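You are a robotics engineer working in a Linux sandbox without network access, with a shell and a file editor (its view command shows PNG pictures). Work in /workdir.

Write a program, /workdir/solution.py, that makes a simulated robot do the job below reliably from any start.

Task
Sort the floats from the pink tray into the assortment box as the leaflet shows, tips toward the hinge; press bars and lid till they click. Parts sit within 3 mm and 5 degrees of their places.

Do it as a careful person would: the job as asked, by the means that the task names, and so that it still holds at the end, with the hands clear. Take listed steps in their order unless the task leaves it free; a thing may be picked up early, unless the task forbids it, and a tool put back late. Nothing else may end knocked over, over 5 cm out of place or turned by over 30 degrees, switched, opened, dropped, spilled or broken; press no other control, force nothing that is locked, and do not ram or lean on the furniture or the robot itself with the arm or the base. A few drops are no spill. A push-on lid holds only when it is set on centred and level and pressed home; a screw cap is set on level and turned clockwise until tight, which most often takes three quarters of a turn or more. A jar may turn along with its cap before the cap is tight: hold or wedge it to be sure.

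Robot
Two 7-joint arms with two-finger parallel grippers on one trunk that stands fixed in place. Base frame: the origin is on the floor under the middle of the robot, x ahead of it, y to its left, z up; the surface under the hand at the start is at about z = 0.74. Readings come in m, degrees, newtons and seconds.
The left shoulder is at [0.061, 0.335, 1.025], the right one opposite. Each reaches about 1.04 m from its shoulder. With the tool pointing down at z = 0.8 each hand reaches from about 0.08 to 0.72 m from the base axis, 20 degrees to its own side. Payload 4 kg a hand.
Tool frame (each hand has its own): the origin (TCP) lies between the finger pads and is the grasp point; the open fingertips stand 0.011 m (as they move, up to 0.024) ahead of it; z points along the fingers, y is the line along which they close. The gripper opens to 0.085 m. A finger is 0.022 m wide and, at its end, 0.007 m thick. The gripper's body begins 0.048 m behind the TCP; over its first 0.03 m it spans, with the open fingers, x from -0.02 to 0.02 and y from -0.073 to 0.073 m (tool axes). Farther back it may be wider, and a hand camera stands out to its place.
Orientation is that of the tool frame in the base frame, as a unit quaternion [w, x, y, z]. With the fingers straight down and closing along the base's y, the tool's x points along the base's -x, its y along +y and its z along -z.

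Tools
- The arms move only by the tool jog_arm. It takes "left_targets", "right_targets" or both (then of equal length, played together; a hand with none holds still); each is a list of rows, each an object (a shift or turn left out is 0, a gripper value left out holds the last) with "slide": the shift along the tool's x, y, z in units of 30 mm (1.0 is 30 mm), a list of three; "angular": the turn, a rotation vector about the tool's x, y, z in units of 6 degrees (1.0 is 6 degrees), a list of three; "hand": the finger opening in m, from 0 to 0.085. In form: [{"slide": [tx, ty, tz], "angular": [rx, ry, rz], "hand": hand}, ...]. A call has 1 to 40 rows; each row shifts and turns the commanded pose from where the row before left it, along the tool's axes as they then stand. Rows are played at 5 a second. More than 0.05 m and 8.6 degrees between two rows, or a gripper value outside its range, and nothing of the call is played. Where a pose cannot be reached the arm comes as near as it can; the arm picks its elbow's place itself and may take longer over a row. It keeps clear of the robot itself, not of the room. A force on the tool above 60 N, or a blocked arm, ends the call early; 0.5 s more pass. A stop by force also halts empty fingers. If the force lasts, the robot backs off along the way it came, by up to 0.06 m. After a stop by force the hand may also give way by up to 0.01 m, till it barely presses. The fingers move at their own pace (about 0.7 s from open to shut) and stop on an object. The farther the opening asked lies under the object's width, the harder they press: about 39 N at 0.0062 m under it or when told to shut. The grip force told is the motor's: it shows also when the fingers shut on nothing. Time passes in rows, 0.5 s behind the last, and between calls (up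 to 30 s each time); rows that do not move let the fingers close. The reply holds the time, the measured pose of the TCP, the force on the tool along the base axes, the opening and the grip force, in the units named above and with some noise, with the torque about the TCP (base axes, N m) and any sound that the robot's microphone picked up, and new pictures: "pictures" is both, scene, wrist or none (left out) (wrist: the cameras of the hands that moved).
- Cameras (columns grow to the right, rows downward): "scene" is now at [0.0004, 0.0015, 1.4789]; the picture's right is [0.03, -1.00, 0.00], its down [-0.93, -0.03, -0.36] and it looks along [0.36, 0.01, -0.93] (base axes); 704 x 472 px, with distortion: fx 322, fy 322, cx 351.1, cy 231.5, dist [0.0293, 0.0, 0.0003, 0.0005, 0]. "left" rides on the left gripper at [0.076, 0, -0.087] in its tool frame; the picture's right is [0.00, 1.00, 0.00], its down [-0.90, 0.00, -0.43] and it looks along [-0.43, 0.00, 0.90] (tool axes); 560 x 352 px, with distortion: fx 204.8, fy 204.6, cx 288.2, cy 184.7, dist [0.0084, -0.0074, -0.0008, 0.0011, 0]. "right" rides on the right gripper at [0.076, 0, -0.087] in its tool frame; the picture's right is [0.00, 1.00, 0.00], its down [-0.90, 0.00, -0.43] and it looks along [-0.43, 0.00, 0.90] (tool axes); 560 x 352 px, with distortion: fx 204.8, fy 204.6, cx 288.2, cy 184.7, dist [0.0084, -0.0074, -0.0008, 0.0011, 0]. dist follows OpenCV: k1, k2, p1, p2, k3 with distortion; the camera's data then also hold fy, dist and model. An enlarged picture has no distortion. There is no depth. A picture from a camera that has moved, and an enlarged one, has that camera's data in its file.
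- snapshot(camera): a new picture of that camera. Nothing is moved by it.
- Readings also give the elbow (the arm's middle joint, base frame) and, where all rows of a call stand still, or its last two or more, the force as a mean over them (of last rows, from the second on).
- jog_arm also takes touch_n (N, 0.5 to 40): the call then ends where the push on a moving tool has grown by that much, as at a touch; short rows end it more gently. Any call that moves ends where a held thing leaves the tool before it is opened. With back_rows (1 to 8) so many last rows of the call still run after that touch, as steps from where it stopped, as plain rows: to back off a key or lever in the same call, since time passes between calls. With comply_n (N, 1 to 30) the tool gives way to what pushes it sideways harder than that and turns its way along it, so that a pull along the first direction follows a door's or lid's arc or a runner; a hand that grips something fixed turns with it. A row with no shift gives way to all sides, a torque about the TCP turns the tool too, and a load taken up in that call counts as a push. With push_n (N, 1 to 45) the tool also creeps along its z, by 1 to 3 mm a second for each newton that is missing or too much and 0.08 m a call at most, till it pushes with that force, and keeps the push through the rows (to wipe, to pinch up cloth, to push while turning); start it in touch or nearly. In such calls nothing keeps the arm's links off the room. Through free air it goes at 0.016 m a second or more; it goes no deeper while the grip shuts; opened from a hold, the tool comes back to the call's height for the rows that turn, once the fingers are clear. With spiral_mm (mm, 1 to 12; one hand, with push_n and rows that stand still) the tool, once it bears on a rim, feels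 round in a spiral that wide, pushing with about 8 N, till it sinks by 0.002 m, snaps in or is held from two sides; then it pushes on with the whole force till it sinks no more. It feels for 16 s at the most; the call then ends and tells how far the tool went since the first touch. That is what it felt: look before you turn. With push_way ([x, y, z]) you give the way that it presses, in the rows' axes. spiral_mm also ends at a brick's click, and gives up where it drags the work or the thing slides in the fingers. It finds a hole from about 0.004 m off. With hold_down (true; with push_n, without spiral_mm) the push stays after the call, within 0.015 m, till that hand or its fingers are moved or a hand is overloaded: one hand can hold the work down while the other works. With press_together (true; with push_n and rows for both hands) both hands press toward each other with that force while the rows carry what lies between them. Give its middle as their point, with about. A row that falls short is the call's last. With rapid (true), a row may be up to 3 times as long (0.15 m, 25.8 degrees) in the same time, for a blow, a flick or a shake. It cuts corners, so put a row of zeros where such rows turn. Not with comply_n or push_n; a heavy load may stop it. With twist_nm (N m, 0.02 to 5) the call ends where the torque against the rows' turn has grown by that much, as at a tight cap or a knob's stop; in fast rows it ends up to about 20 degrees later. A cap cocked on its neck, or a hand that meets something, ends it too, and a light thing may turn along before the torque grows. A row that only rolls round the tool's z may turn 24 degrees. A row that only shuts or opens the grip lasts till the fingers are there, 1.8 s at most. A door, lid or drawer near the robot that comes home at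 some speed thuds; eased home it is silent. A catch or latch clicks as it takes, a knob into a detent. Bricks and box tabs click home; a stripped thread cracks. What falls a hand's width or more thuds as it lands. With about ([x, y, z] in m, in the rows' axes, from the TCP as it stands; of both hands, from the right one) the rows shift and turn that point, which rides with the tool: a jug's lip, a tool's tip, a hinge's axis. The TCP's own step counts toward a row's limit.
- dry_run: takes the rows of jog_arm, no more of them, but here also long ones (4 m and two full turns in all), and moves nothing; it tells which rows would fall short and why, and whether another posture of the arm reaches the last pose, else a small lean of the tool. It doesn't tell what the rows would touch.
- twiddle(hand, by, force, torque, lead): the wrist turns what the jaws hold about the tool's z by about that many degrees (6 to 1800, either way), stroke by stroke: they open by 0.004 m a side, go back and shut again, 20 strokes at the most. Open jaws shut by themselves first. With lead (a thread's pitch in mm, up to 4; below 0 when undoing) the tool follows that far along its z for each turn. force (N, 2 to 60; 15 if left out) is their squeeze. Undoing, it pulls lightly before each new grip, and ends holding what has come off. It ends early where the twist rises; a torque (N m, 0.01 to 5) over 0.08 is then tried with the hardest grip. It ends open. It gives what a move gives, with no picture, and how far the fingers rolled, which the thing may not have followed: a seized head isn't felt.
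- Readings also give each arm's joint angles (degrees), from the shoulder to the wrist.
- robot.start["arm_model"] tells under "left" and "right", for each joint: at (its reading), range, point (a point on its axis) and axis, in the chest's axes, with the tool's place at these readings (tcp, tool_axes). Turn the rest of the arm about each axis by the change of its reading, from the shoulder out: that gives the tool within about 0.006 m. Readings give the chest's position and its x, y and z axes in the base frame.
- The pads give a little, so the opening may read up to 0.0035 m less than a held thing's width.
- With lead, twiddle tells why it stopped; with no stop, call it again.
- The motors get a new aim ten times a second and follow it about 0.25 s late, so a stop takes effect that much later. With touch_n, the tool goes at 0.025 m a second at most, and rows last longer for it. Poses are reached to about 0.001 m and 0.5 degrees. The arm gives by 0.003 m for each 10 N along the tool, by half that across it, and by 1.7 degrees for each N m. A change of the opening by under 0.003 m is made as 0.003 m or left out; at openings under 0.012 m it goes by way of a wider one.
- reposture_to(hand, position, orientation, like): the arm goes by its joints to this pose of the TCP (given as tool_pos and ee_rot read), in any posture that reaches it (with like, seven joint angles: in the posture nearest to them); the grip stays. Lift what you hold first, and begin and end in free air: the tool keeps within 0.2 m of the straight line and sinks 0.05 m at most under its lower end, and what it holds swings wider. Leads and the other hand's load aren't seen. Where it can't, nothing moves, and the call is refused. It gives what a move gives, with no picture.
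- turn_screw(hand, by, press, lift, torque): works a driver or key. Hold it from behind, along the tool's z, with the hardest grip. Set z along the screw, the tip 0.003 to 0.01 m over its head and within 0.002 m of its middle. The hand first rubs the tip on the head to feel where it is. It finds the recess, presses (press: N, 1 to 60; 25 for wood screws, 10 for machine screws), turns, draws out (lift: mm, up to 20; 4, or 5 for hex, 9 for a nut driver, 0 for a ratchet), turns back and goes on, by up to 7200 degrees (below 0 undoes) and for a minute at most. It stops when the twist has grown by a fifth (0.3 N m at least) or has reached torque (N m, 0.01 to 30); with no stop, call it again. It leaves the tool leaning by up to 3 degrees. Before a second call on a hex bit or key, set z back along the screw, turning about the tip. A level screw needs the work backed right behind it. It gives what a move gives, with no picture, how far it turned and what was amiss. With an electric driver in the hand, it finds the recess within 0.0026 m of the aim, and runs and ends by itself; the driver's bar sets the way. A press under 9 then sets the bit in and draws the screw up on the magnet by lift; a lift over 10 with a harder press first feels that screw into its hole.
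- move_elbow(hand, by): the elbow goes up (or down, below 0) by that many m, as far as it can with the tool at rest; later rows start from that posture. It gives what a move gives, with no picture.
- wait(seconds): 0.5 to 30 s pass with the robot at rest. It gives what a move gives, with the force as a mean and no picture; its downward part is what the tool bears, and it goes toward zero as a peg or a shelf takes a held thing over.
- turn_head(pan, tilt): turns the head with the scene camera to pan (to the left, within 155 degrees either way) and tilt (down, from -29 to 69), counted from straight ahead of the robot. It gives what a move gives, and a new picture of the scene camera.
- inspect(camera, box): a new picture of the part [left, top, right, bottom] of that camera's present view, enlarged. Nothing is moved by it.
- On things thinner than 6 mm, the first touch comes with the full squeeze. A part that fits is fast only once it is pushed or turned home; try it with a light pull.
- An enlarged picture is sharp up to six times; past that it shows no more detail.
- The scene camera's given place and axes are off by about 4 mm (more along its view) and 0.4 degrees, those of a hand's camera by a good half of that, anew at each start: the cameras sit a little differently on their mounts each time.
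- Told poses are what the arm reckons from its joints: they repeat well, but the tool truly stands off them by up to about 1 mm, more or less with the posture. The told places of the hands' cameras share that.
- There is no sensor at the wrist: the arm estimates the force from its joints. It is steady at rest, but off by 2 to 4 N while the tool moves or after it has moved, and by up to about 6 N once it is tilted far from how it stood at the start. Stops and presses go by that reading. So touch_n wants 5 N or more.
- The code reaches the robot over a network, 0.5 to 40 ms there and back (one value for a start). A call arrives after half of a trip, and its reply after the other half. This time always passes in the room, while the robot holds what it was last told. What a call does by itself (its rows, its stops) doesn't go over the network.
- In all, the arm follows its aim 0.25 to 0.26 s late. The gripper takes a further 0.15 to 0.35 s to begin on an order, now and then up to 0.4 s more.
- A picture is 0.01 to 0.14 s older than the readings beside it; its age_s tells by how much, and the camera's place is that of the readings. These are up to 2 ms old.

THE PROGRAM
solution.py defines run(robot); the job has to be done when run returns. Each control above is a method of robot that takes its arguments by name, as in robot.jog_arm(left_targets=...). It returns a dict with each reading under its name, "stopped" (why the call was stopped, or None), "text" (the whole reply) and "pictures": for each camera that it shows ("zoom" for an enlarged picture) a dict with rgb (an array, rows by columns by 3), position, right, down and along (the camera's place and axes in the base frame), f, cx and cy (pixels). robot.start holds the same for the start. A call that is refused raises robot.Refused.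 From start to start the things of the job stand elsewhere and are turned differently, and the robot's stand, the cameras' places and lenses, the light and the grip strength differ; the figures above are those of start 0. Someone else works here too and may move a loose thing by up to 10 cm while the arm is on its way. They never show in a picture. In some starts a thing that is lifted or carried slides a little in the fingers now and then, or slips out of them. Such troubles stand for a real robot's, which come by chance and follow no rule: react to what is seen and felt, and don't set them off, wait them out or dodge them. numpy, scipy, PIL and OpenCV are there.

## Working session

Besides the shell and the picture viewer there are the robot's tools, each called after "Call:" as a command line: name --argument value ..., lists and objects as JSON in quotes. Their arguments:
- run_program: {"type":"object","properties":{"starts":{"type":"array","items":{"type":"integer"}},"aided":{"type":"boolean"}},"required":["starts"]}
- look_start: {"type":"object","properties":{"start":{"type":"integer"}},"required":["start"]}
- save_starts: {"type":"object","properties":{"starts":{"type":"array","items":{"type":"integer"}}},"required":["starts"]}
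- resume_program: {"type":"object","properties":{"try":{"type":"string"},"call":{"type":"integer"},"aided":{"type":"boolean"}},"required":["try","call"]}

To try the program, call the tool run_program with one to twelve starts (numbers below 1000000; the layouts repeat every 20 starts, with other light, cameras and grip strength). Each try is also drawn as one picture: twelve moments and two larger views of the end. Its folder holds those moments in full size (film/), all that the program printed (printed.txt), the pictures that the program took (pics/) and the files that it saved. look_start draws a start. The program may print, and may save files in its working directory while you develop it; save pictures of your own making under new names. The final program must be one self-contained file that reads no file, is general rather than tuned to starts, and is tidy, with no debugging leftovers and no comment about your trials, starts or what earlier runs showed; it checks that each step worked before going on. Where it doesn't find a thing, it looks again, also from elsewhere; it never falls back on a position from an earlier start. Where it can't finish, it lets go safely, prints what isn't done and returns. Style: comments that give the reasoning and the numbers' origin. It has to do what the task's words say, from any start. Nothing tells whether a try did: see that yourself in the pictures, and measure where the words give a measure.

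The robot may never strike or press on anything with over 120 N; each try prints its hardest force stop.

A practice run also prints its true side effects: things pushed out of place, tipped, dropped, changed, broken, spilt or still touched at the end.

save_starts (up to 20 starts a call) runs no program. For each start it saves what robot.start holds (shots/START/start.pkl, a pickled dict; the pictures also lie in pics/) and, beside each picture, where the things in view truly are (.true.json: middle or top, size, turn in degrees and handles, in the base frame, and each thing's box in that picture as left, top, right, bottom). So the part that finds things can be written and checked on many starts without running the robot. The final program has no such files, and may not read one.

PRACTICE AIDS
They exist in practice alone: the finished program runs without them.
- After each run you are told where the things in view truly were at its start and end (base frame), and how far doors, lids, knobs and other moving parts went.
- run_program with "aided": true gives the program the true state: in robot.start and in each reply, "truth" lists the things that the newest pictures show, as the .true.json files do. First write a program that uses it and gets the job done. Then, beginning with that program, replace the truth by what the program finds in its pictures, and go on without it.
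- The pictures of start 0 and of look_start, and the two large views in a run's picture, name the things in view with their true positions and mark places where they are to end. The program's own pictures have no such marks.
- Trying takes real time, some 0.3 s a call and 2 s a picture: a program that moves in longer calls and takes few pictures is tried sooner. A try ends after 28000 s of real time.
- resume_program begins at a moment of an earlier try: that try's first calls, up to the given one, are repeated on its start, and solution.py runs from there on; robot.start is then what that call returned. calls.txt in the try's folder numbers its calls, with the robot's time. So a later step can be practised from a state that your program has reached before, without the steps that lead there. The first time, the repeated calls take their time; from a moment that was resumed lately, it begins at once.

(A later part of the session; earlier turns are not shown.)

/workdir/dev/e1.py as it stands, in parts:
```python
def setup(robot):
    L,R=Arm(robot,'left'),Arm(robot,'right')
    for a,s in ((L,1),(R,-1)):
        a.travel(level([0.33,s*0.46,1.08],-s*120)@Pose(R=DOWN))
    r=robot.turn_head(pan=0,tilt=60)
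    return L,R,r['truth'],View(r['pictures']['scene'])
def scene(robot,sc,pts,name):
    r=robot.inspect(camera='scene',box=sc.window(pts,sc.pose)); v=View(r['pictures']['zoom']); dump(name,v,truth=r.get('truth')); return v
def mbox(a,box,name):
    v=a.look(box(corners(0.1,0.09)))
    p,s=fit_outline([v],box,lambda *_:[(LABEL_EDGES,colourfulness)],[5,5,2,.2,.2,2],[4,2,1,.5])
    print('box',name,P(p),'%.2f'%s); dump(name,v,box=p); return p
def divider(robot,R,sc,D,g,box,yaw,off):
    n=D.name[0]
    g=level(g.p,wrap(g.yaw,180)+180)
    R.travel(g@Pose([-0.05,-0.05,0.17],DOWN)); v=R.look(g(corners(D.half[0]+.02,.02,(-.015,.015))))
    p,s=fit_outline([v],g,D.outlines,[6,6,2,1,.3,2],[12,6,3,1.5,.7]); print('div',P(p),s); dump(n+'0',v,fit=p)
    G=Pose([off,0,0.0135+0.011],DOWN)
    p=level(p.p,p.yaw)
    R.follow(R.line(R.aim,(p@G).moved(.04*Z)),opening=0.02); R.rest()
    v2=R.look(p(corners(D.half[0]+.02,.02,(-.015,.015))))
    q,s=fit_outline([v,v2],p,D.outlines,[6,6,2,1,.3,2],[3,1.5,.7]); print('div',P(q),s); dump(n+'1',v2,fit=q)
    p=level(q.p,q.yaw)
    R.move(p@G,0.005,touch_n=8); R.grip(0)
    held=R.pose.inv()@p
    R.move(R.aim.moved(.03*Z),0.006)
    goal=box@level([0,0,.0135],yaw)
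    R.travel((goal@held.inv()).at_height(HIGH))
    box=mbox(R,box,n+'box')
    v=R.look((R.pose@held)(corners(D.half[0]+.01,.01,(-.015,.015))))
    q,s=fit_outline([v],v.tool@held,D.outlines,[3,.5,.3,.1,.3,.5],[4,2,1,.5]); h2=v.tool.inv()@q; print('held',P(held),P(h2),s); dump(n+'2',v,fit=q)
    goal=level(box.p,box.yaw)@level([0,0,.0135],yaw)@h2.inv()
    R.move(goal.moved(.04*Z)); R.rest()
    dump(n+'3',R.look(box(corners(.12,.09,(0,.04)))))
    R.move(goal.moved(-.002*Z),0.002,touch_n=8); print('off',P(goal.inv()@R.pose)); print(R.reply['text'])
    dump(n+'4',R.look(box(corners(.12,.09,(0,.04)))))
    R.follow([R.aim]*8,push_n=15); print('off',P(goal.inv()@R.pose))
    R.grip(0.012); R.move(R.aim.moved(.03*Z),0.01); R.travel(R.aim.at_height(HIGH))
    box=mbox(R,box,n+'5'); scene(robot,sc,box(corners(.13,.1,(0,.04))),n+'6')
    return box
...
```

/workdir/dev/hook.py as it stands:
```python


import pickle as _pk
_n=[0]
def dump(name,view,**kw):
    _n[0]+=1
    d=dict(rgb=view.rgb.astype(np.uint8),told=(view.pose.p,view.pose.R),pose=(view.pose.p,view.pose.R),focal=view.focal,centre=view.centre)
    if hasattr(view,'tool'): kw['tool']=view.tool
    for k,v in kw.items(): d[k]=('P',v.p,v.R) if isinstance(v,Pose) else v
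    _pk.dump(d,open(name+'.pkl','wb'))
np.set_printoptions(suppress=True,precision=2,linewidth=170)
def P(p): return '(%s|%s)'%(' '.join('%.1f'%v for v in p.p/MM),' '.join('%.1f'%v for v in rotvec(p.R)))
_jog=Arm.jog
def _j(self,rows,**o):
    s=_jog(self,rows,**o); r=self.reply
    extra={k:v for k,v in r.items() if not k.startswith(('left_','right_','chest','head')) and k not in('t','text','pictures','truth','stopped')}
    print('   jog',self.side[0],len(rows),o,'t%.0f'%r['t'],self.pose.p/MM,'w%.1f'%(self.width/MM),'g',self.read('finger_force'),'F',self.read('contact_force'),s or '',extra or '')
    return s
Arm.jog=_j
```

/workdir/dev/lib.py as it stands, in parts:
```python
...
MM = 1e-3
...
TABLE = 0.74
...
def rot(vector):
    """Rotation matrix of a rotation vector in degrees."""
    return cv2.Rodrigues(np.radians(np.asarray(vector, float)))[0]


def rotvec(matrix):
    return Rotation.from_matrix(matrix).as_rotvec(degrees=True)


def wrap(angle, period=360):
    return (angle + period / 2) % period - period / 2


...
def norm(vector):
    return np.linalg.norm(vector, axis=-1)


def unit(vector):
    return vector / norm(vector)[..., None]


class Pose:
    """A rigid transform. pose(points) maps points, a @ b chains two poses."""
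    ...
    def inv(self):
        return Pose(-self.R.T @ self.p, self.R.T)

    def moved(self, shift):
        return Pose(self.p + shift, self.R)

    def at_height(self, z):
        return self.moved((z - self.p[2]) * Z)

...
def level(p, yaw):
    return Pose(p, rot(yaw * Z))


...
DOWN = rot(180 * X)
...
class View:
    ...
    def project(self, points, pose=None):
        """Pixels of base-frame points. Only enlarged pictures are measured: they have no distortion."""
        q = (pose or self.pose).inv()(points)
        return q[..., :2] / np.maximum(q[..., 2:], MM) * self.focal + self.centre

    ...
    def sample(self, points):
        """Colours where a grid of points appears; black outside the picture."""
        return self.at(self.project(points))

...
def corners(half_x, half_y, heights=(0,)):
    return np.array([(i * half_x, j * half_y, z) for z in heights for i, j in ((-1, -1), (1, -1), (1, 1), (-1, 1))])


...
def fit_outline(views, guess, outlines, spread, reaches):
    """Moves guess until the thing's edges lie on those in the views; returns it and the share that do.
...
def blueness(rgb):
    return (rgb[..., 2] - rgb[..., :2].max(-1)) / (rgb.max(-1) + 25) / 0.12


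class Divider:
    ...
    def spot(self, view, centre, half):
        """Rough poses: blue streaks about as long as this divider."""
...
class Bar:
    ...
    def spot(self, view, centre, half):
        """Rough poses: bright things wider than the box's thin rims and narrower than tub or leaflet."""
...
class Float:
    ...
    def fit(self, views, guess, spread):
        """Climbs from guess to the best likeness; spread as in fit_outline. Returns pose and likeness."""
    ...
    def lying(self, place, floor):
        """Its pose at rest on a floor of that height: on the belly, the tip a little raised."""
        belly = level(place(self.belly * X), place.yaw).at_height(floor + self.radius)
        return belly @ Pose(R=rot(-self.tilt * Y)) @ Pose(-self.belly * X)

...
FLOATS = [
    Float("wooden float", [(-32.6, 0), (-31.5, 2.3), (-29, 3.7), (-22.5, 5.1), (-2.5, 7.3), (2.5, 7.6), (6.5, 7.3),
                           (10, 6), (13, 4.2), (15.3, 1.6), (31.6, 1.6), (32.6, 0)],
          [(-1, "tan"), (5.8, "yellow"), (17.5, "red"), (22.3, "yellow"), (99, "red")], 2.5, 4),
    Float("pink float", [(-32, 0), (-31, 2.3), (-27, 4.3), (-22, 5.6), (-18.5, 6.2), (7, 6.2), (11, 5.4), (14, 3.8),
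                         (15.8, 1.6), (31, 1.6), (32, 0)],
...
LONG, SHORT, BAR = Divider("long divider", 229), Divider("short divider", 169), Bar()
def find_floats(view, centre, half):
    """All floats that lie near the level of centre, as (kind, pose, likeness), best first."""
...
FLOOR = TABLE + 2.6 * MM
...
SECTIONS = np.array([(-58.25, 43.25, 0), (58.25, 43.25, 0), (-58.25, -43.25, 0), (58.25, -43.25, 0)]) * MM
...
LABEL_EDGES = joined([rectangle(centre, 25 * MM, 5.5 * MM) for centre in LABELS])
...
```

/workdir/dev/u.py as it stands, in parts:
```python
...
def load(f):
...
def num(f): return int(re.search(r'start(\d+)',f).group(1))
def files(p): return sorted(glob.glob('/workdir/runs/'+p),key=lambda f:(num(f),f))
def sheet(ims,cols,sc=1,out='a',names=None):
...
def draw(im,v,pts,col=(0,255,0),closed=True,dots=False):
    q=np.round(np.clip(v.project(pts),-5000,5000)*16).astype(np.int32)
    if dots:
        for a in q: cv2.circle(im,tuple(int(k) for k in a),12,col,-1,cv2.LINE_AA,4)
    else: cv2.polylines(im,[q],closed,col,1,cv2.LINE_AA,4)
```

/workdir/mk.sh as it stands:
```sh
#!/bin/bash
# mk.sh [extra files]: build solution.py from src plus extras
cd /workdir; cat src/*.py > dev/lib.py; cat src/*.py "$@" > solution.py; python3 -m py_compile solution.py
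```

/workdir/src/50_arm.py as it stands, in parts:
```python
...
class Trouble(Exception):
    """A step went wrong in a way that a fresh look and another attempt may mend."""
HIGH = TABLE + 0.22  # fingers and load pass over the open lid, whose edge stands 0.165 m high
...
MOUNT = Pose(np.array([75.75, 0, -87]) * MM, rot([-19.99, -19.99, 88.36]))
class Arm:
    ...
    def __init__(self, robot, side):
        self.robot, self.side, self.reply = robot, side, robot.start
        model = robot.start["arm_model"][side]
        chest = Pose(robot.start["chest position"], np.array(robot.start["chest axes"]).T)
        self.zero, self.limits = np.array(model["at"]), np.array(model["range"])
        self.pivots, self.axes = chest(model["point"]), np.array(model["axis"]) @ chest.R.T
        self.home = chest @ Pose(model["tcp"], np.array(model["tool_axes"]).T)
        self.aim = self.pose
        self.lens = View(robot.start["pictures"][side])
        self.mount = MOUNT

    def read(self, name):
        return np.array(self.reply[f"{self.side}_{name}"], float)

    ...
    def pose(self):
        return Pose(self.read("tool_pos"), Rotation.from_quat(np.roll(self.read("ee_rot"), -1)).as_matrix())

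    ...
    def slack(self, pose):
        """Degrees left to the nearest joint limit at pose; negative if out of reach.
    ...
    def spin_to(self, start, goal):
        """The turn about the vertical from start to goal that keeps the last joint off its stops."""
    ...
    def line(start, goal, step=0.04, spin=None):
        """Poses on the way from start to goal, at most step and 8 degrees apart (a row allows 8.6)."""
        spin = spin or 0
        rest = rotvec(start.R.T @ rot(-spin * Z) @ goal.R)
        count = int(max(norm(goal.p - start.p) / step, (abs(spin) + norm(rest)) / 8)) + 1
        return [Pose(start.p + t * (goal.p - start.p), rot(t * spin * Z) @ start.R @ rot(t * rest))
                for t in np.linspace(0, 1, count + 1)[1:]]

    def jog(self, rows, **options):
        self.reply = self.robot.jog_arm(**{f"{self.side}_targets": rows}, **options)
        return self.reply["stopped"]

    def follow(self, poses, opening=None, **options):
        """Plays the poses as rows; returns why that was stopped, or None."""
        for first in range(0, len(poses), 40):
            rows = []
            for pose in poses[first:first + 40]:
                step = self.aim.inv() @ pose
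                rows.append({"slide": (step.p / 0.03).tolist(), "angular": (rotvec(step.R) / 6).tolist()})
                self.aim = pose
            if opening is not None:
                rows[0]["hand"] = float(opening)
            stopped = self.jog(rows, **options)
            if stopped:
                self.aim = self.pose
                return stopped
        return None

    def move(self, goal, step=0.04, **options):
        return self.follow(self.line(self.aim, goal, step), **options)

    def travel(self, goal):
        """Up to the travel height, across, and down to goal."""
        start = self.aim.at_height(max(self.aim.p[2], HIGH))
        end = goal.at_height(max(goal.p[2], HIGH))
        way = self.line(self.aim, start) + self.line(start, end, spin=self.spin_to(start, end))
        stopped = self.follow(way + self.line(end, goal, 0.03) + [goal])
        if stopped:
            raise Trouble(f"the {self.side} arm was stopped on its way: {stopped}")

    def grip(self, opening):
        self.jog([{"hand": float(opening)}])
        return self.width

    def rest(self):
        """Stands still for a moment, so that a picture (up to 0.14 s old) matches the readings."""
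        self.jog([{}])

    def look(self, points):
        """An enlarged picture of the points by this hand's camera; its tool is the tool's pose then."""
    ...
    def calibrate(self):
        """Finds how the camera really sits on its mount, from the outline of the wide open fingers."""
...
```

```bash
cd /workdir/dev && cat > sh.py <<'EOF'
from u import *
# sh.py run cols scale names...
fs=[f for n in sys.argv[4:] for f in files(sys.argv[1]+'/'+n+'.pkl')]
sheet([load(f).rgb for f in fs],int(sys.argv[2]),float(sys.argv[3]),'a',['%d %s'%(num(f),f.split('/')[-1][:-4]) for f in fs])
EOF
python3 sh.py '009_start3' 3 1 l0 l1 l2 l3 l4 l6 s4 s5 s6; tail -n 8 ../runs/009_start3/printed.txt | cut -c1-100
```

```text
stopped in row 14 (right hand): the force on the tool changed by as much as was asked; the commanded
   jog r 8 {'push_n': 15} t78 [374.9  92.8 782. ] w2.7 g 32.5 F [-1.3 -3.3 15.7]  {"right joints all
off (-0.9 0.8 -11.2|-0.4 -0.4 0.0)
   jog r 1 {} t80 [374.9  92.8 782.1] w11.6 g 0.1 F [1.1 0.2 1.2]  {"right joints allow a turn about
   jog r 4 {} t81 [374.2  92.3 803.1] w11.6 g 0.0 F [-0.2 -0.7 -0.3]  {"right joints allow a turn ab
   jog r 7 {} t83 [375.1  92.8 951.3] w11.9 g 0.1 F [ 0.4  0.2 -0.2]  {"right joints allow a turn ab
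box s5 (397.3 89.6 742.8|0.2 -0.2 -86.6) 0.21
                                                                                                    
```

View /workdir/pics/a.png

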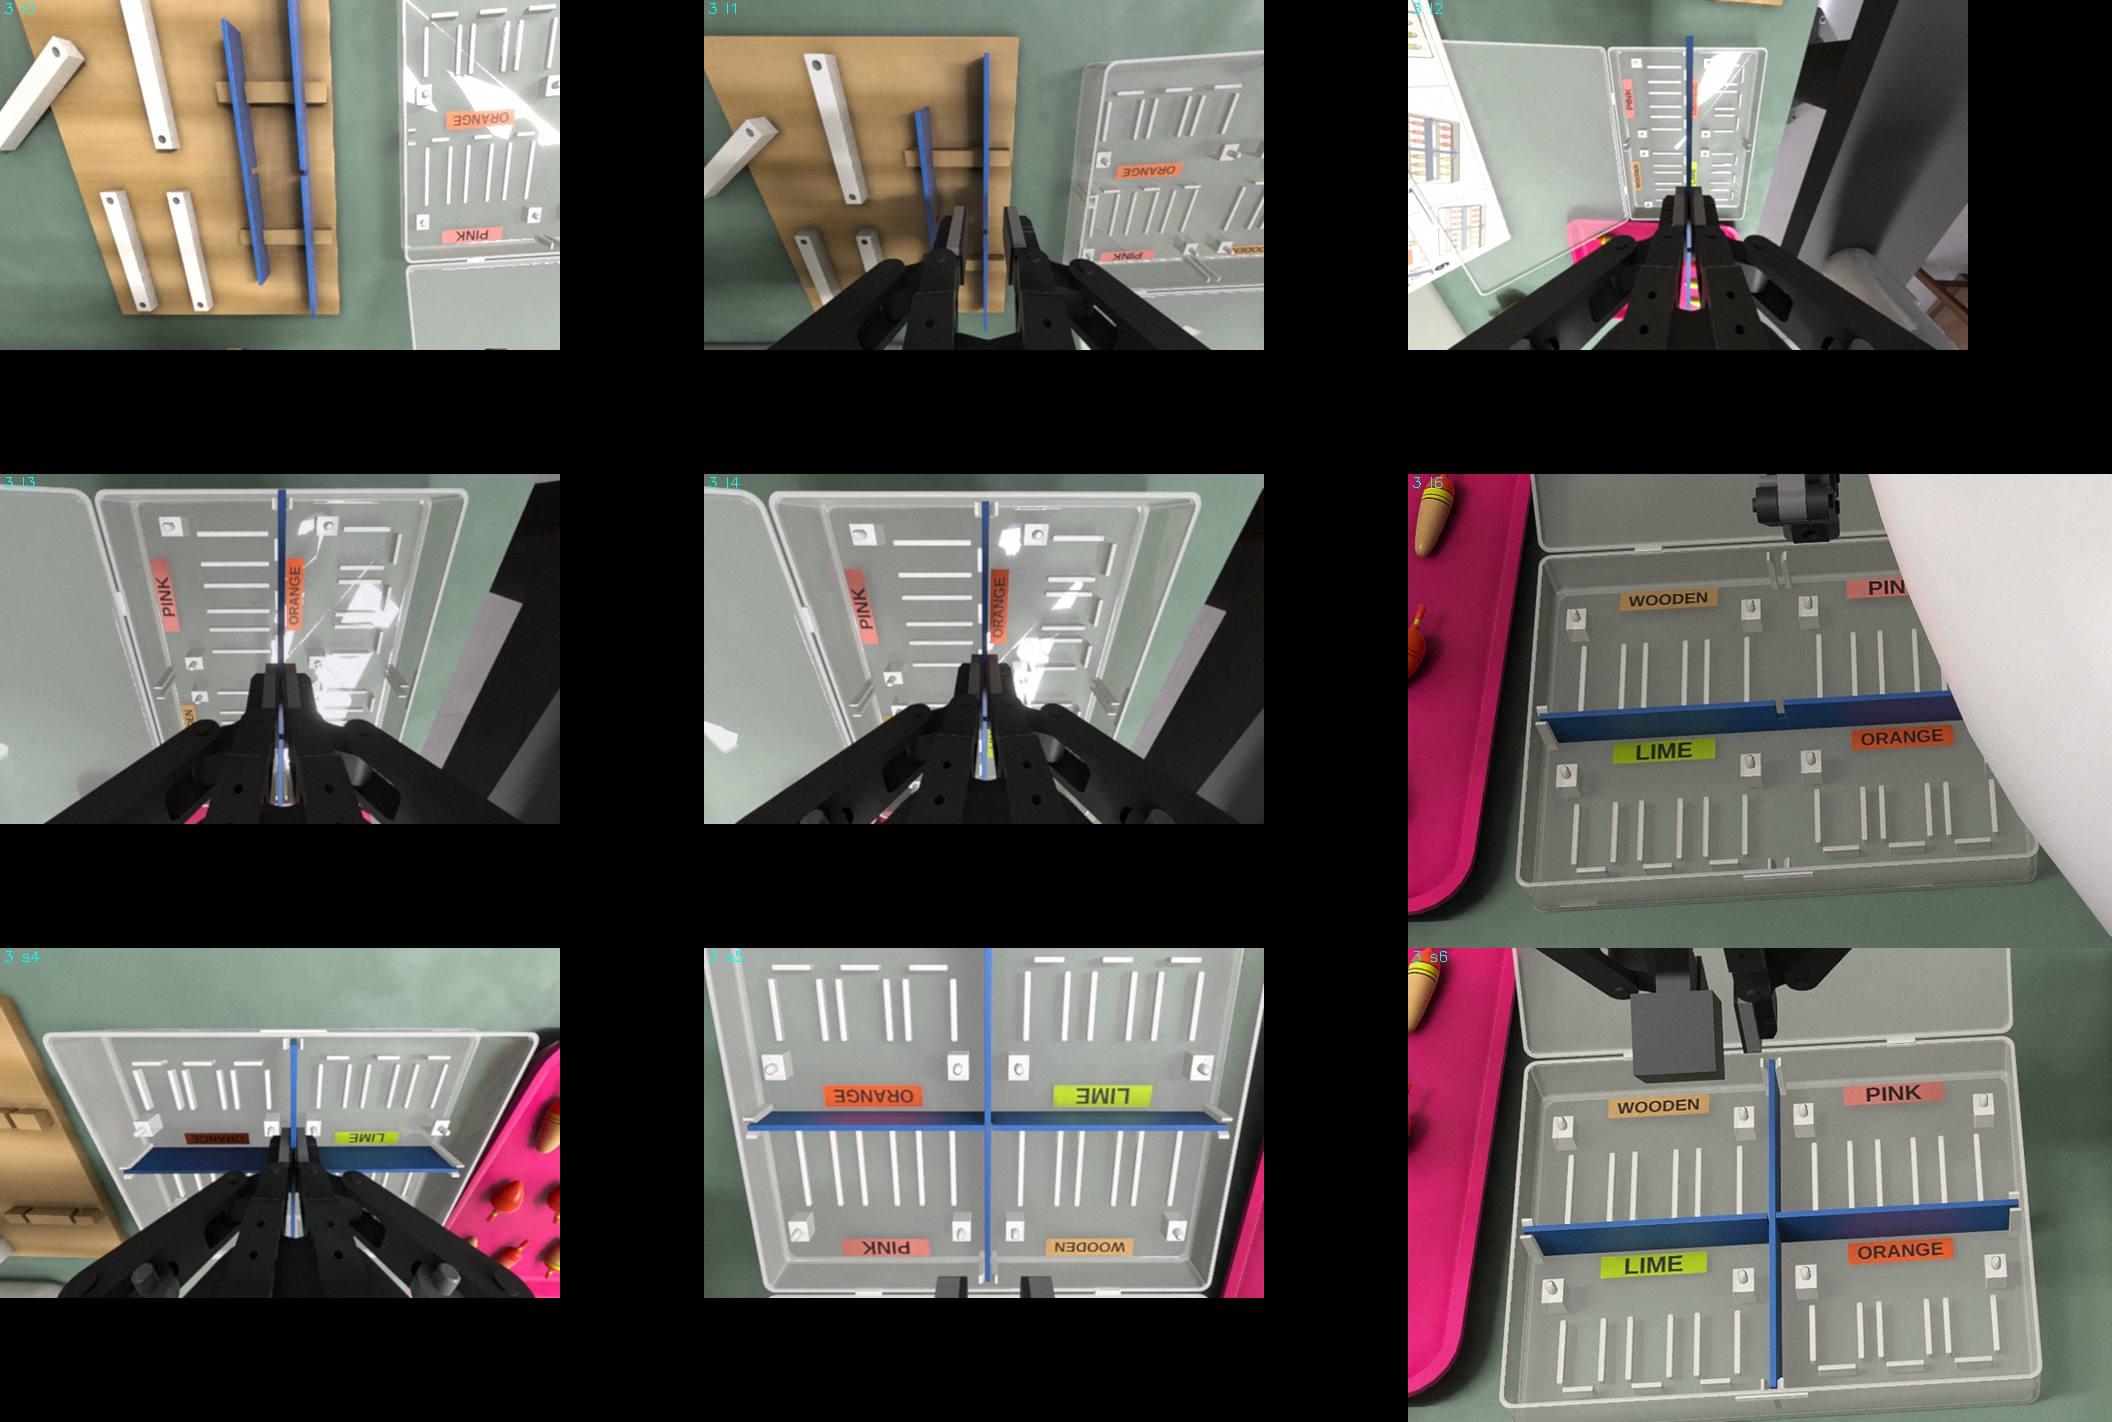

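```bash
cd /workdir/dev && ls ../runs/009_start3 ../runs/009_start3/film; tail -n 9 ../runs/009_start3/calls.txt | cut -c1-150; cat > t7.py <<'EOF'
from u import *
for st in (0,2,3):
  for n in 'ls':
    for k in '234':
        v=load(f'../runs/009_start{st}/{n}{k}.pkl')
        xs=np.arange(20,110,.1)
        cam=v.tool.inv()@v.pose
        pts=np.array([[[x,y,11] for x in xs] for y in np.arange(-5,5,.1)])*MM
        b=blueness(v.sample(v.tool(pts)))>1.3
        w=b.sum(0)*.1; e=xs[np.nonzero(w>1)[0].max()]
        i=int((e-24)*10)
        print(st,n,k,'end %.1f'%e,'w %.2f %.2f'%(w[20:60].mean(),w[i-40:i].mean()),'y %.2f %.2f'%(np.nonzero(b[:,20:60])[0].mean()*.1-5,np.nonzero(b[:,i-40:i])[0].mean()*.1-5),cam.p/MM)
EOF
python3 t7.py; grep -v jog ../runs/009_start0/printed.txt | grep '^off\|^held\|^box\|^div'
```

```text
../runs/009_start3:
box0.pkl
calls.txt
film
film.png
l0.pkl
l1.pkl
l2.pkl
l3.pkl
l4.pkl
l5.pkl
l6.pkl
lbox.pkl
pics
printed.txt
s.pkl
s0.pkl
s1.pkl
s2.pkl
s3.pkl
s4.pkl
s5.pkl
s6.pkl
sbox.pkl
solution.py

../runs/009_start3/film:
00_0s.png
01_9s.png
02_14s.png
03_21s.png
04_26s.png
05_36s.png
06_48s.png
07_60s.png
08_66s.png
09_72s.png
10_78s.png
11_83s.png
46 72.6 s inspect
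47 76.0 s jog_arm
48 76.0 s inspect
49 78.1 s jog_arm
50 79.8 s jog_arm
51 81.1 s jog_arm
52 83.0 s jog_arm
53 83.0 s inspect
54 83.0 s inspect
0 l 2 end 84.4 w 2.24 2.91 y 0.06 0.20 [ 77.16   0.79 -85.69]
0 l 3 end 84.4 w 1.21 2.87 y -0.43 0.22 [ 77.16   0.79 -85.69]
0 l 4 end 84.4 w 1.95 2.99 y -0.18 0.17 [ 77.16   0.79 -85.69]
0 s 2 end 65.6 w 3.49 3.42 y 0.10 0.16 [ 77.16   0.79 -85.69]
0 s 3 end 65.4 w 3.56 3.46 y 0.09 0.17 [ 77.16   0.79 -85.69]
0 s 4 end 65.4 w 3.68 3.62 y 0.10 0.09 [ 77.16   0.79 -85.69]
2 l 2 end 84.7 w 3.35 3.30 y -0.08 -0.15 [ 77.85  -2.24 -86.17]
2 l 3 end 84.7 w 3.11 3.27 y -0.09 -0.12 [ 77.85  -2.24 -86.17]
2 l 4 end 84.6 w 3.08 3.28 y -0.19 -0.14 [ 77.85  -2.24 -86.17]
2 s 2 end 63.4 w 3.05 3.30 y 0.17 0.20 [ 77.85  -2.24 -86.17]
2 s 3 end 63.8 w 3.15 3.16 y 0.17 0.14 [ 77.85  -2.24 -86.17]
2 s 4 end 66.0 w 2.94 3.34 y 0.19 0.16 [ 77.85  -2.24 -86.17]
3 l 2 end 84.9 w 1.37 2.58 y -0.15 0.05 [ 76.2   -1.33 -89.79]
3 l 3 end 85.0 w 0.00 2.74 y nan 0.04 [ 76.2   -1.33 -89.79]
3 l 4 end 84.9 w 0.88 2.73 y -0.31 0.01 [ 76.2   -1.33 -89.79]
3 s 2 end 66.0 w 3.40 3.40 y 0.25 0.25 [ 76.2   -1.33 -89.79]
3 s 3 end 65.6 w 3.48 3.37 y 0.19 0.23 [ 76.2   -1.33 -89.79]
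3 s 4 end 65.3 w 3.61 3.50 y 0.22 0.20 [ 76.2   -1.33 -89.79]
box box0 (378.9 93.9 743.4|0.1 -0.3 -88.2) 1.00
div (423.2 -95.3 761.7|-0.0 -2.4 179.9) 0.8356164383561644
div (423.1 -95.3 761.8|0.5 -2.9 179.8) 0.7054794520547946
box lbox (378.6 94.7 743.2|0.3 -0.2 -88.2) 0.95
held (-30.1 0.8 25.1|179.9 0.1 -0.0) (-30.1 0.0 25.1|179.9 0.2 0.0) 0.5666666666666667
off (-0.2 -1.1 -9.0|0.1 0.1 0.0)
off (-0.1 -1.2 -9.0|0.1 0.1 0.0)
box l5 (379.5 94.4 743.1|0.3 -0.1 -88.0) 0.97
div (424.0 -136.0 760.7|0.0 -1.8 179.9) 0.8904109589041096
div (424.1 -136.0 760.4|0.6 -2.3 179.8) 0.6575342465753424
box sbox (380.3 94.0 743.2|0.3 -0.3 -88.0) 1.00
held (-22.0 1.0 15.8|179.8 -0.3 0.4) (-21.0 0.0 15.9|179.8 0.3 0.4) 0.6166666666666667
off (1.4 -0.9 -28.4|0.1 0.2 0.1)
off (1.5 -0.1 -8.0|-0.0 0.1 0.1)
box s5 (379.4 92.7 742.7|0.5 -0.3 -87.8) 0.97/workdir/dev/t7.py:12: RuntimeWarning: Mean of empty slice.
  print(st,n,k,'end %.1f'%e,'w %.2f %.2f'%(w[20:60].mean(),w[i-40:i].mean()),'y %.2f %.2f'%(np.nonzero(b[:,20:60])[0].mean()*.1-5,np.nonzero(b[:,i-40:i])[0].mean()*.1-5),cam.p/MM)
numpy/_core/_methods.py:144: RuntimeWarning: invalid value encountered in scalar divide
  ret = ret.dtype.type(ret / rcount)
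```

View /workdir/runs/009_start3/film.png

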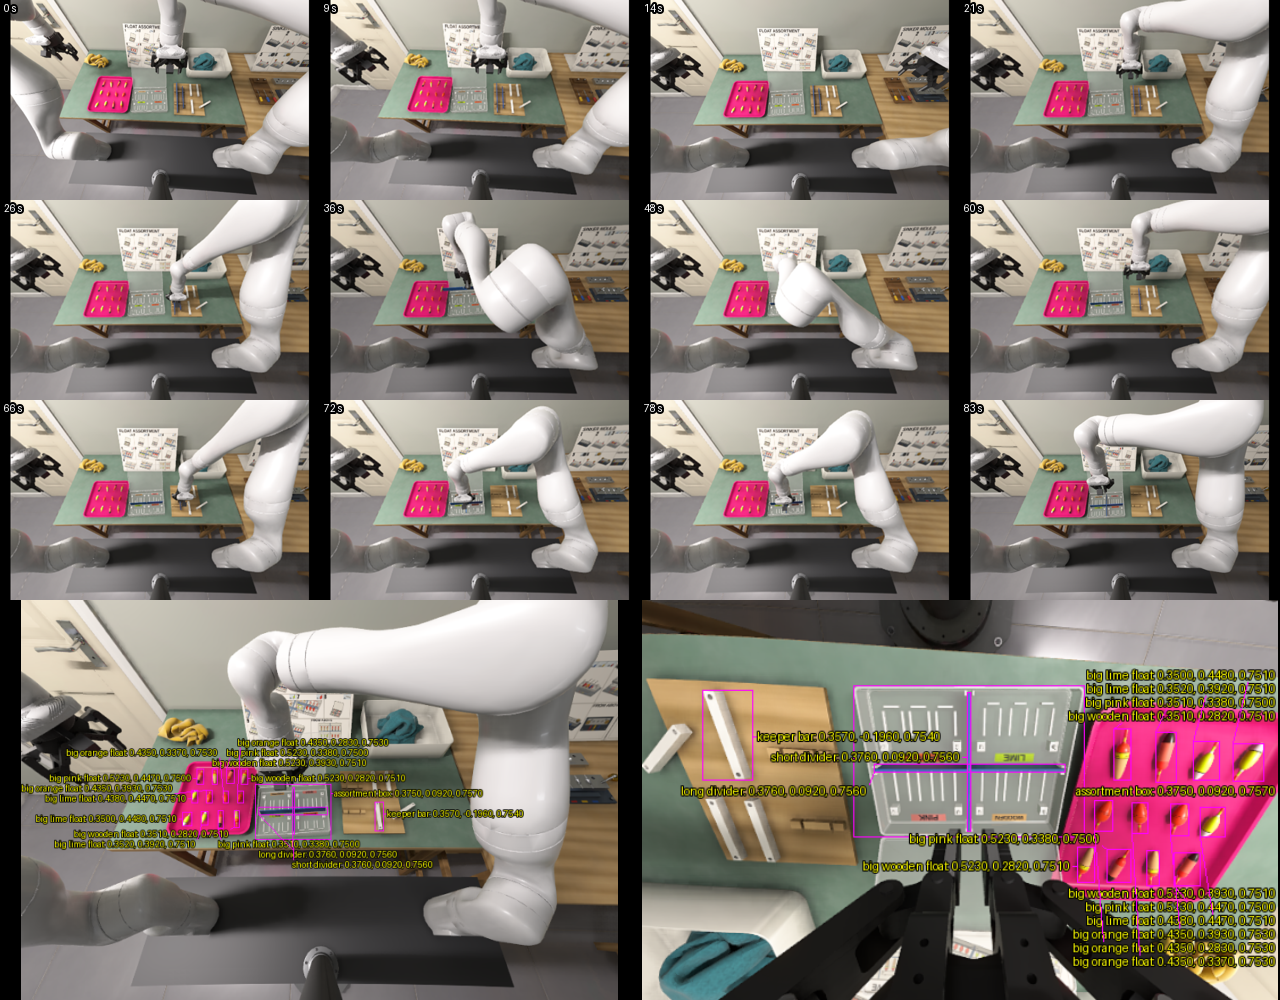

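```bash
cd /workdir/dev && cat > t8.py <<'EOF'
from u import *
from scipy.optimize import minimize, differential_evolution
def lidpts(hy,hz,ang,L,W):
    e=[np.linspace([-W,-12,0],[-W,-L+12,0],30),np.linspace([W,-12,0],[W,-L+12,0],30),np.linspace([-W+12,-L,0],[W-12,-L,0],40)]
    return Pose(np.array([0,hy,hz])*MM,rot(-ang*X))(np.concatenate(e)*MM)
ims=[]
for st,names in ((3,['007_start3/%sbox%d'%(s,i) for s in ('left','right') for i in range(5)]+['009_start3/'+n for n in('l2','l3','s2')]),(8,['007_start8/%sbox%d'%(s,i) for s in ('left','right') for i in range(5)]+['007_start8/scene1']),(2,['009_start2/'+n for n in('l2','l3','s2','lbox','l5')]+['007_start2/scene0','007_start2/tray']),(0,['009_start0/'+n for n in('l2','l3','s2','lbox','l5')]+['007_start0/scene1'])):
    vs=[]; tr=load(f'../runs/007_start{st}/scene1.pkl').truth[0]
    for n in names:
        try: v=load('../runs/'+n+'.pkl')
        except FileNotFoundError: continue
        b,s=fit_outline([v],level([*tr['centre'][:2],FLOOR],tr['yaw']),lambda *_:[(LABEL_EDGES,colourfulness)],[5,5,3,.2,.2,1],[7,4,2,1,.5])
        if s<.4: continue
        g=v.rgb.min(-1); v.r=np.clip(cv2.GaussianBlur(g,None,1.5)-cv2.medianBlur(g.astype(np.uint8),15),-5,20); v.box=b; vs.append(v)
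    def cost(x):
        p=lidpts(*x); return -sum(cv2.remap(v.r,np.clip(v.project(v.box(p)),-9,9999)[None].astype(np.float32),None,1).sum() for v in vs)
    r=differential_evolution(cost,[(85,97),(32.9,33),(100,150),(165,190),(112,122)],seed=0,maxiter=60,popsize=20)
    print(st,len(vs),r.x,r.fun)
    for v in vs[-3:]:
        im=v.rgb.astype(np.uint8).copy(); draw(im,v,v.box(lidpts(*r.x)),(255,0,0),dots=True); ims.append(im)
sheet(ims,3,0.9)
EOF
python3 t8.py
```

```text
3 13 [ 90.87  32.92 134.34 173.17 116.54] -1406.46630859375
8 11 [ 85.69  32.91 144.64 173.29 119.13] -963.2821044921875
2 6 [ 92.83  32.94 135.44 173.37 116.84] -2824.455810546875
0 6 [ 91.75  32.92 133.8  173.43 116.78] -2483.1943359375
```

View /workdir/pics/a.png

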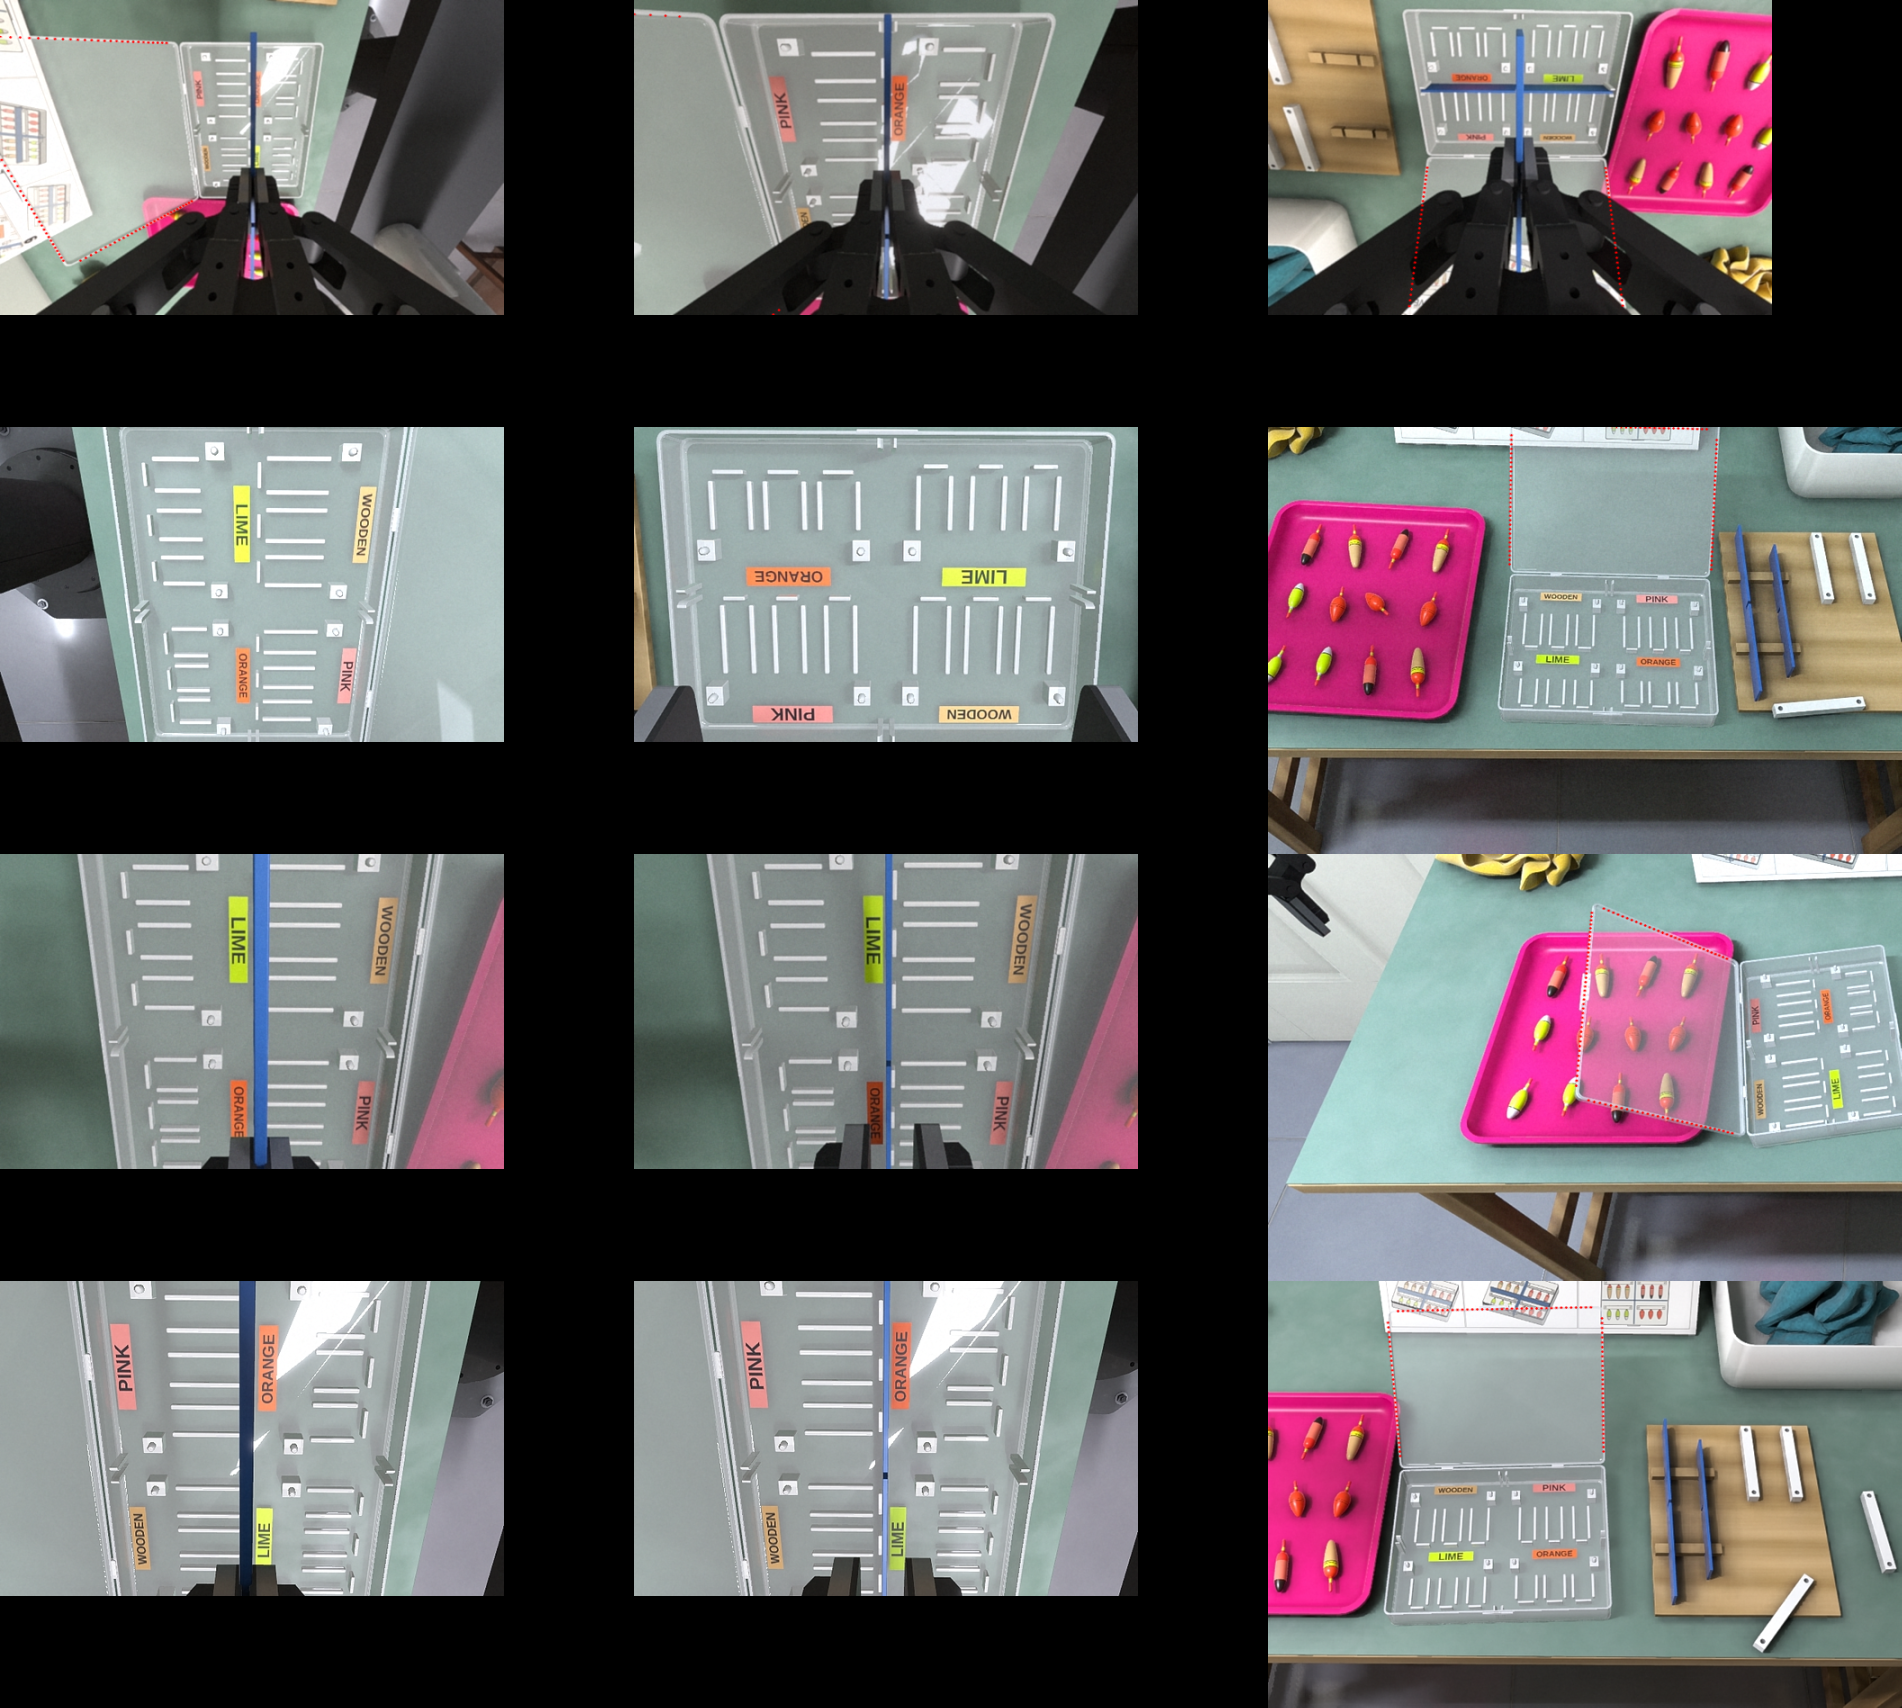

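```bash
cd /workdir && python3 - <<'EOF'
s=open('src/50_arm.py').read()
s=s.replace("        self.aim = self.pose\n        self.lens","        self.lens")
i=s.index('    def follow('); j=s.index('    def grip(')
s=s[:i]+'''    def follow(self, poses, opening=None, **options):
        """Plays the poses as rows from the measured pose; returns why that was stopped, or None."""
        for first in range(0, len(poses), 40):
            way = [self.pose] + poses[first:first + 40]
            steps = [a.inv() @ b for a, b in zip(way, way[1:])]
            rows = [{"slide": (s.p / 0.03).tolist(), "angular": (rotvec(s.R) / 6).tolist()} for s in steps]
            if opening is not None:
                rows[0]["hand"] = float(opening)
            stopped = self.jog(rows, **options)
            if stopped:
                return stopped
        return None

    def move(self, goal, step=0.04, **options):
        return self.follow(self.line(self.pose, goal, step), **options)

    def travel(self, goal, opening=None):
        """Up to the travel height, across, and down to goal."""
        start = self.pose.at_height(max(self.pose.p[2], HIGH))
        end = goal.at_height(max(goal.p[2], HIGH))
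        way = self.line(self.pose, start) + self.line(start, end, spin=self.spin_to(start, end))
        stopped = self.follow(way + self.line(end, goal, 0.03) + [goal], opening)
        if stopped:
            raise Trouble(f"the {self.side} arm was stopped on its way: {stopped}")

'''+s[j:]
s=s.replace("(abs(spin) + norm(rest)) / 8)","(abs(spin) + norm(rest)) / 7.5)").replace("step and 8 degrees","step and 7.5 degrees")
open('src/50_arm.py','w').write(s)
s=open('dev/hook.py').read()
s=s.replace("('left_','right_','chest','head')","('left','right','chest','head')").replace("s or '',","(s or '').replace('the force on the tool changed by as much as was asked; the commanded pose now lies on the row\\'s line, as far along as the tool got','touch'),")
open('dev/hook.py','w').write(s)
s=open('dev/e1.py').read()
open('dev/ecommon.py','w').write(s[:s.index('def divider')])
EOF
cat > dev/e2.py <<'EOF'

FY=[37.6,37.6,-45.1,-44.8]
def doflt(robot,L,kind,g,box,slot,n):
    i=FLOATS.index(kind)
    G=lambda p: level(p(kind.belly*X),p.yaw+180)@Pose([0,0,.024-.0035],DOWN)
    L.travel(G(g)@Pose([-.035,0,-.06]),opening=.085)
    v=L.look(g(corners(.05,.03)))
    fl=find_floats(v,np.array([*g.p[:2],.744]),(.06,.06))
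    k,p,s=min(fl,key=lambda f:norm(f[1].p-g.p)); print('float',k.name,P(p),s); dump(n+'0',v,fit=p)
    L.move(G(p).moved(.025*Z),0.02,opening=2*kind.radius+.012)
    L.move(G(p),.005,touch_n=8); print('off',P(G(p).inv()@L.pose))
    L.grip(2*kind.radius-.003)
    held=L.pose.inv()@p; held.p[1]=0
    L.move(L.pose.moved(.03*Z),.01)
    seat=kind.lying(level([SECTIONS[i][0]+slot*.031,(FY[i]+.8)*MM,0],90),0)
    L.travel((box@seat@held.inv()).at_height(HIGH-.04))
    box=mbox(L,box,n+'box')
    v=L.look((L.pose@held)(corners(kind.half[0]+.01,.02)))
    q,s=kind.fit([v],v.tool@held,(2,.1,.5,0,1,1)); h2=v.tool.inv()@q; print('held',P(held),P(h2),s); dump(n+'1',v,fit=q,held=held)
    goal=level(box.p,box.yaw)@seat@h2.inv()
    L.move(goal.moved(.04*Z),.03); L.move(goal.moved(.018*Z),.005,touch_n=8); print('off',P(goal.inv()@L.pose))
    L.move(goal,.003,touch_n=6); print('off',P(goal.inv()@L.pose))
    L.grip(2*kind.radius+.003); dump(n+'2',L.look(goal(corners(.05,.05,(.02,)))))
    L.move(L.pose.moved(.03*Z),.008); L.move(L.pose@Pose([-.05,0,-.06])); L.rest()
    v=L.look((box@seat)(corners(.05,.05))); q,s=kind.fit([v],box@seat,(2,2,0,0,0,4)); print('placed',P((box@seat).inv()@q),s); dump(n+'3',v,fit=q)
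    return box
def dobar(robot,R,g,box,i,n,err=(0,0)):
    g=level(g.p,wrap(g.yaw,180)+180)
    G=Pose([0,0,.024-.002],DOWN)
    R.travel(g@G@Pose([-.04,0.02,-.09]),opening=.05)
    v=R.look(g(corners(.065,.02)))
    p,s=fit_outline([v],g,BAR.outlines,[6,6,4,1,5,4],[12,6,3,1.5,.7]); print('bar',P(p),s); dump(n+'0',v,fit=p)
    p=level(p.p,p.yaw)
    R.move((p@G).moved(.025*Z),.02,opening=.026); R.move(p@G,.005,touch_n=8); R.grip(0.005)
    held=R.pose.inv()@p; held.p[1]=0
    R.move(R.pose.moved(.03*Z),.01)
    seat=level(SECTIONS[i]+np.array([0,17.8,19])*MM,0 if abs(wrap(box.yaw+90))<45 else 180)
    R.travel((box@seat@held.inv()).at_height(HIGH-.04)); box=mbox(R,box,n+'box')
    v=R.look((R.pose@held)(corners(.055,.015)))
    q,s=fit_outline([v],v.tool@held,BAR.outlines,[2,.5,1,.3,1,1],[3,1.5,.7,.4]); h2=v.tool.inv()@q; print('held',P(held),P(h2),s); dump(n+'1',v,fit=q,held=held)
    goal=level(box.p,box.yaw)@Pose([err[0]*MM,err[1]*MM,0])@seat@h2.inv()
    R.move(goal.moved(.04*Z),.03); R.move(goal.moved(.016*Z),.005,touch_n=8); print('off',P(goal.inv()@R.pose))
    R.move(goal.moved(-.002*Z),.002,touch_n=6); print('off',P(goal.inv()@R.pose)); dump(n+'2',R.look(goal(np.array([.04,0,.025])+corners(.02,.02))))
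    for f in (10,20,35):
        R.jog([{}]*6,push_n=f); print('off',f,P(goal.inv()@R.pose),R.reply['text'].split('head pan')[1][20:])
    dump(n+'3',R.look(goal(np.array([.04,0,.025])+corners(.02,.02))))
    R.grip(.017); R.move(goal.moved(.015*Z),.005); R.grip(0)
    R.move(goal,.002,touch_n=6); print('top',P(goal.inv()@R.pose))
    R.jog([{}]*8,push_n=45); print('top',P(goal.inv()@R.pose),R.reply['text'].split('head pan')[1][20:])
    R.move(R.pose.moved(.03*Z),.01)
    return box
def lidpose(box,ang): return box@Pose([0,.0905,.032],rot(-ang*X))
def cage(box,ang,side,lean,rad=.13,depth=0):
    z=box.R@np.array([-side*np.sin(np.radians(lean)),0,-np.cos(np.radians(lean))]); lid=lidpose(box,ang); r=-lid.R[:,1]
    y=unit(np.cross(z,r)); return Pose(lid([side*.118,-rad,0])+depth*z,np.c_[np.cross(y,z),y,z])
def run(robot):
    L,R,truth,sc=setup(robot); tr={t['name']:t for t in truth}
    box=level([*tr['assortment box']['centre'][:2],FLOOR],tr['assortment box']['yaw'])
    v=scene(robot,sc,np.array([.48,-.3,TABLE])+corners(.28,.26),'s')
    L.travel(box@level([0,0,.22],-90)@Pose(R=DOWN)); print(L.calibrate(),P(MOUNT.inv()@L.mount))
    box=mbox(L,box,'box0')
    for i in (0,3) if box.p[0]<.385 else (1,2):
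        for slot,t in enumerate([t for t in truth if t['name']=='big '+FLOATS[i].name]):
            box=doflt(robot,L,FLOATS[i],level(t['centre'],t['yaw']),box,slot-1,'f%d%d'%(i,slot))
    L.travel(level([0.33,0.46,1.08],-120)@Pose(R=DOWN))
    R.travel(box@level([0,0,.22],-90)@Pose(R=DOWN)); print(R.calibrate(),P(MOUNT.inv()@R.mount))
    box=mbox(R,box,'box1')
    b=[fit_outline([v],g,BAR.outlines,[6,4,3,.1,3,4],[7,4,2,1]) for g in BAR.spot(v,np.array([.45,-.35,.752]),(.35,.35))]
    b=sorted([p for p,s in b if s>.6],key=lambda p:abs(wrap(p.yaw,180)))
    for g,i,err in zip(b,(0,3,1),((0,0),(0,1),(1.5,0))): box=dobar(robot,R,g,box,i,'b%d'%i,err)
    box=level(box.p,box.yaw); pts=box(corners(.14,.22,(0,.2)))
    R.travel(cage(box,135,1,50,depth=-.04),opening=.05); print(R.slack(R.pose)); R.move(cage(box,135,1,50),.005,touch_n=8)
    scene(robot,sc,pts,'d0')
    R.follow([cage(box,a,1,50) for a in range(131,99,-4)]); scene(robot,sc,pts,'d1')
    R.grip(.085); robot.wait(seconds=2); scene(robot,sc,pts,'d2'); R.grip(.05)
    R.follow([cage(box,a,1,50) for a in range(99,50,-4)]); scene(robot,sc,pts,'d3')
    R.follow([cage(box,a,1,50) for a in range(47,22,-4)]); scene(robot,sc,pts,'d4')
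    R.move(R.pose@Pose([0,0,-.05]),.005); print(R.reply['text'].split('head pan')[1][20:])
    g=box@level([0,-.078,.034+.024],0)@Pose(R=DOWN)
    R.travel(g.moved(.09*Z),opening=0); scene(robot,sc,pts,'d5')
    R.move(g.moved(-.005*Z),.004,touch_n=6); print('lid',P(g.inv()@R.pose))
    for f in (8,14,20,30,45):
        R.jog([{}]*6,push_n=f); print('lid',f,P(g.inv()@R.pose),R.reply['text'].split('head pan')[1][20:])
    R.travel(level([0.33,-0.46,1.08],120)@Pose(R=DOWN)); scene(robot,sc,box(corners(.13,.1,(0,.04))),'d6')
    print(' '*2500)
EOF
./mk.sh dev/hook.py dev/ecommon.py dev/e2.py
```

```text
(no output)
```

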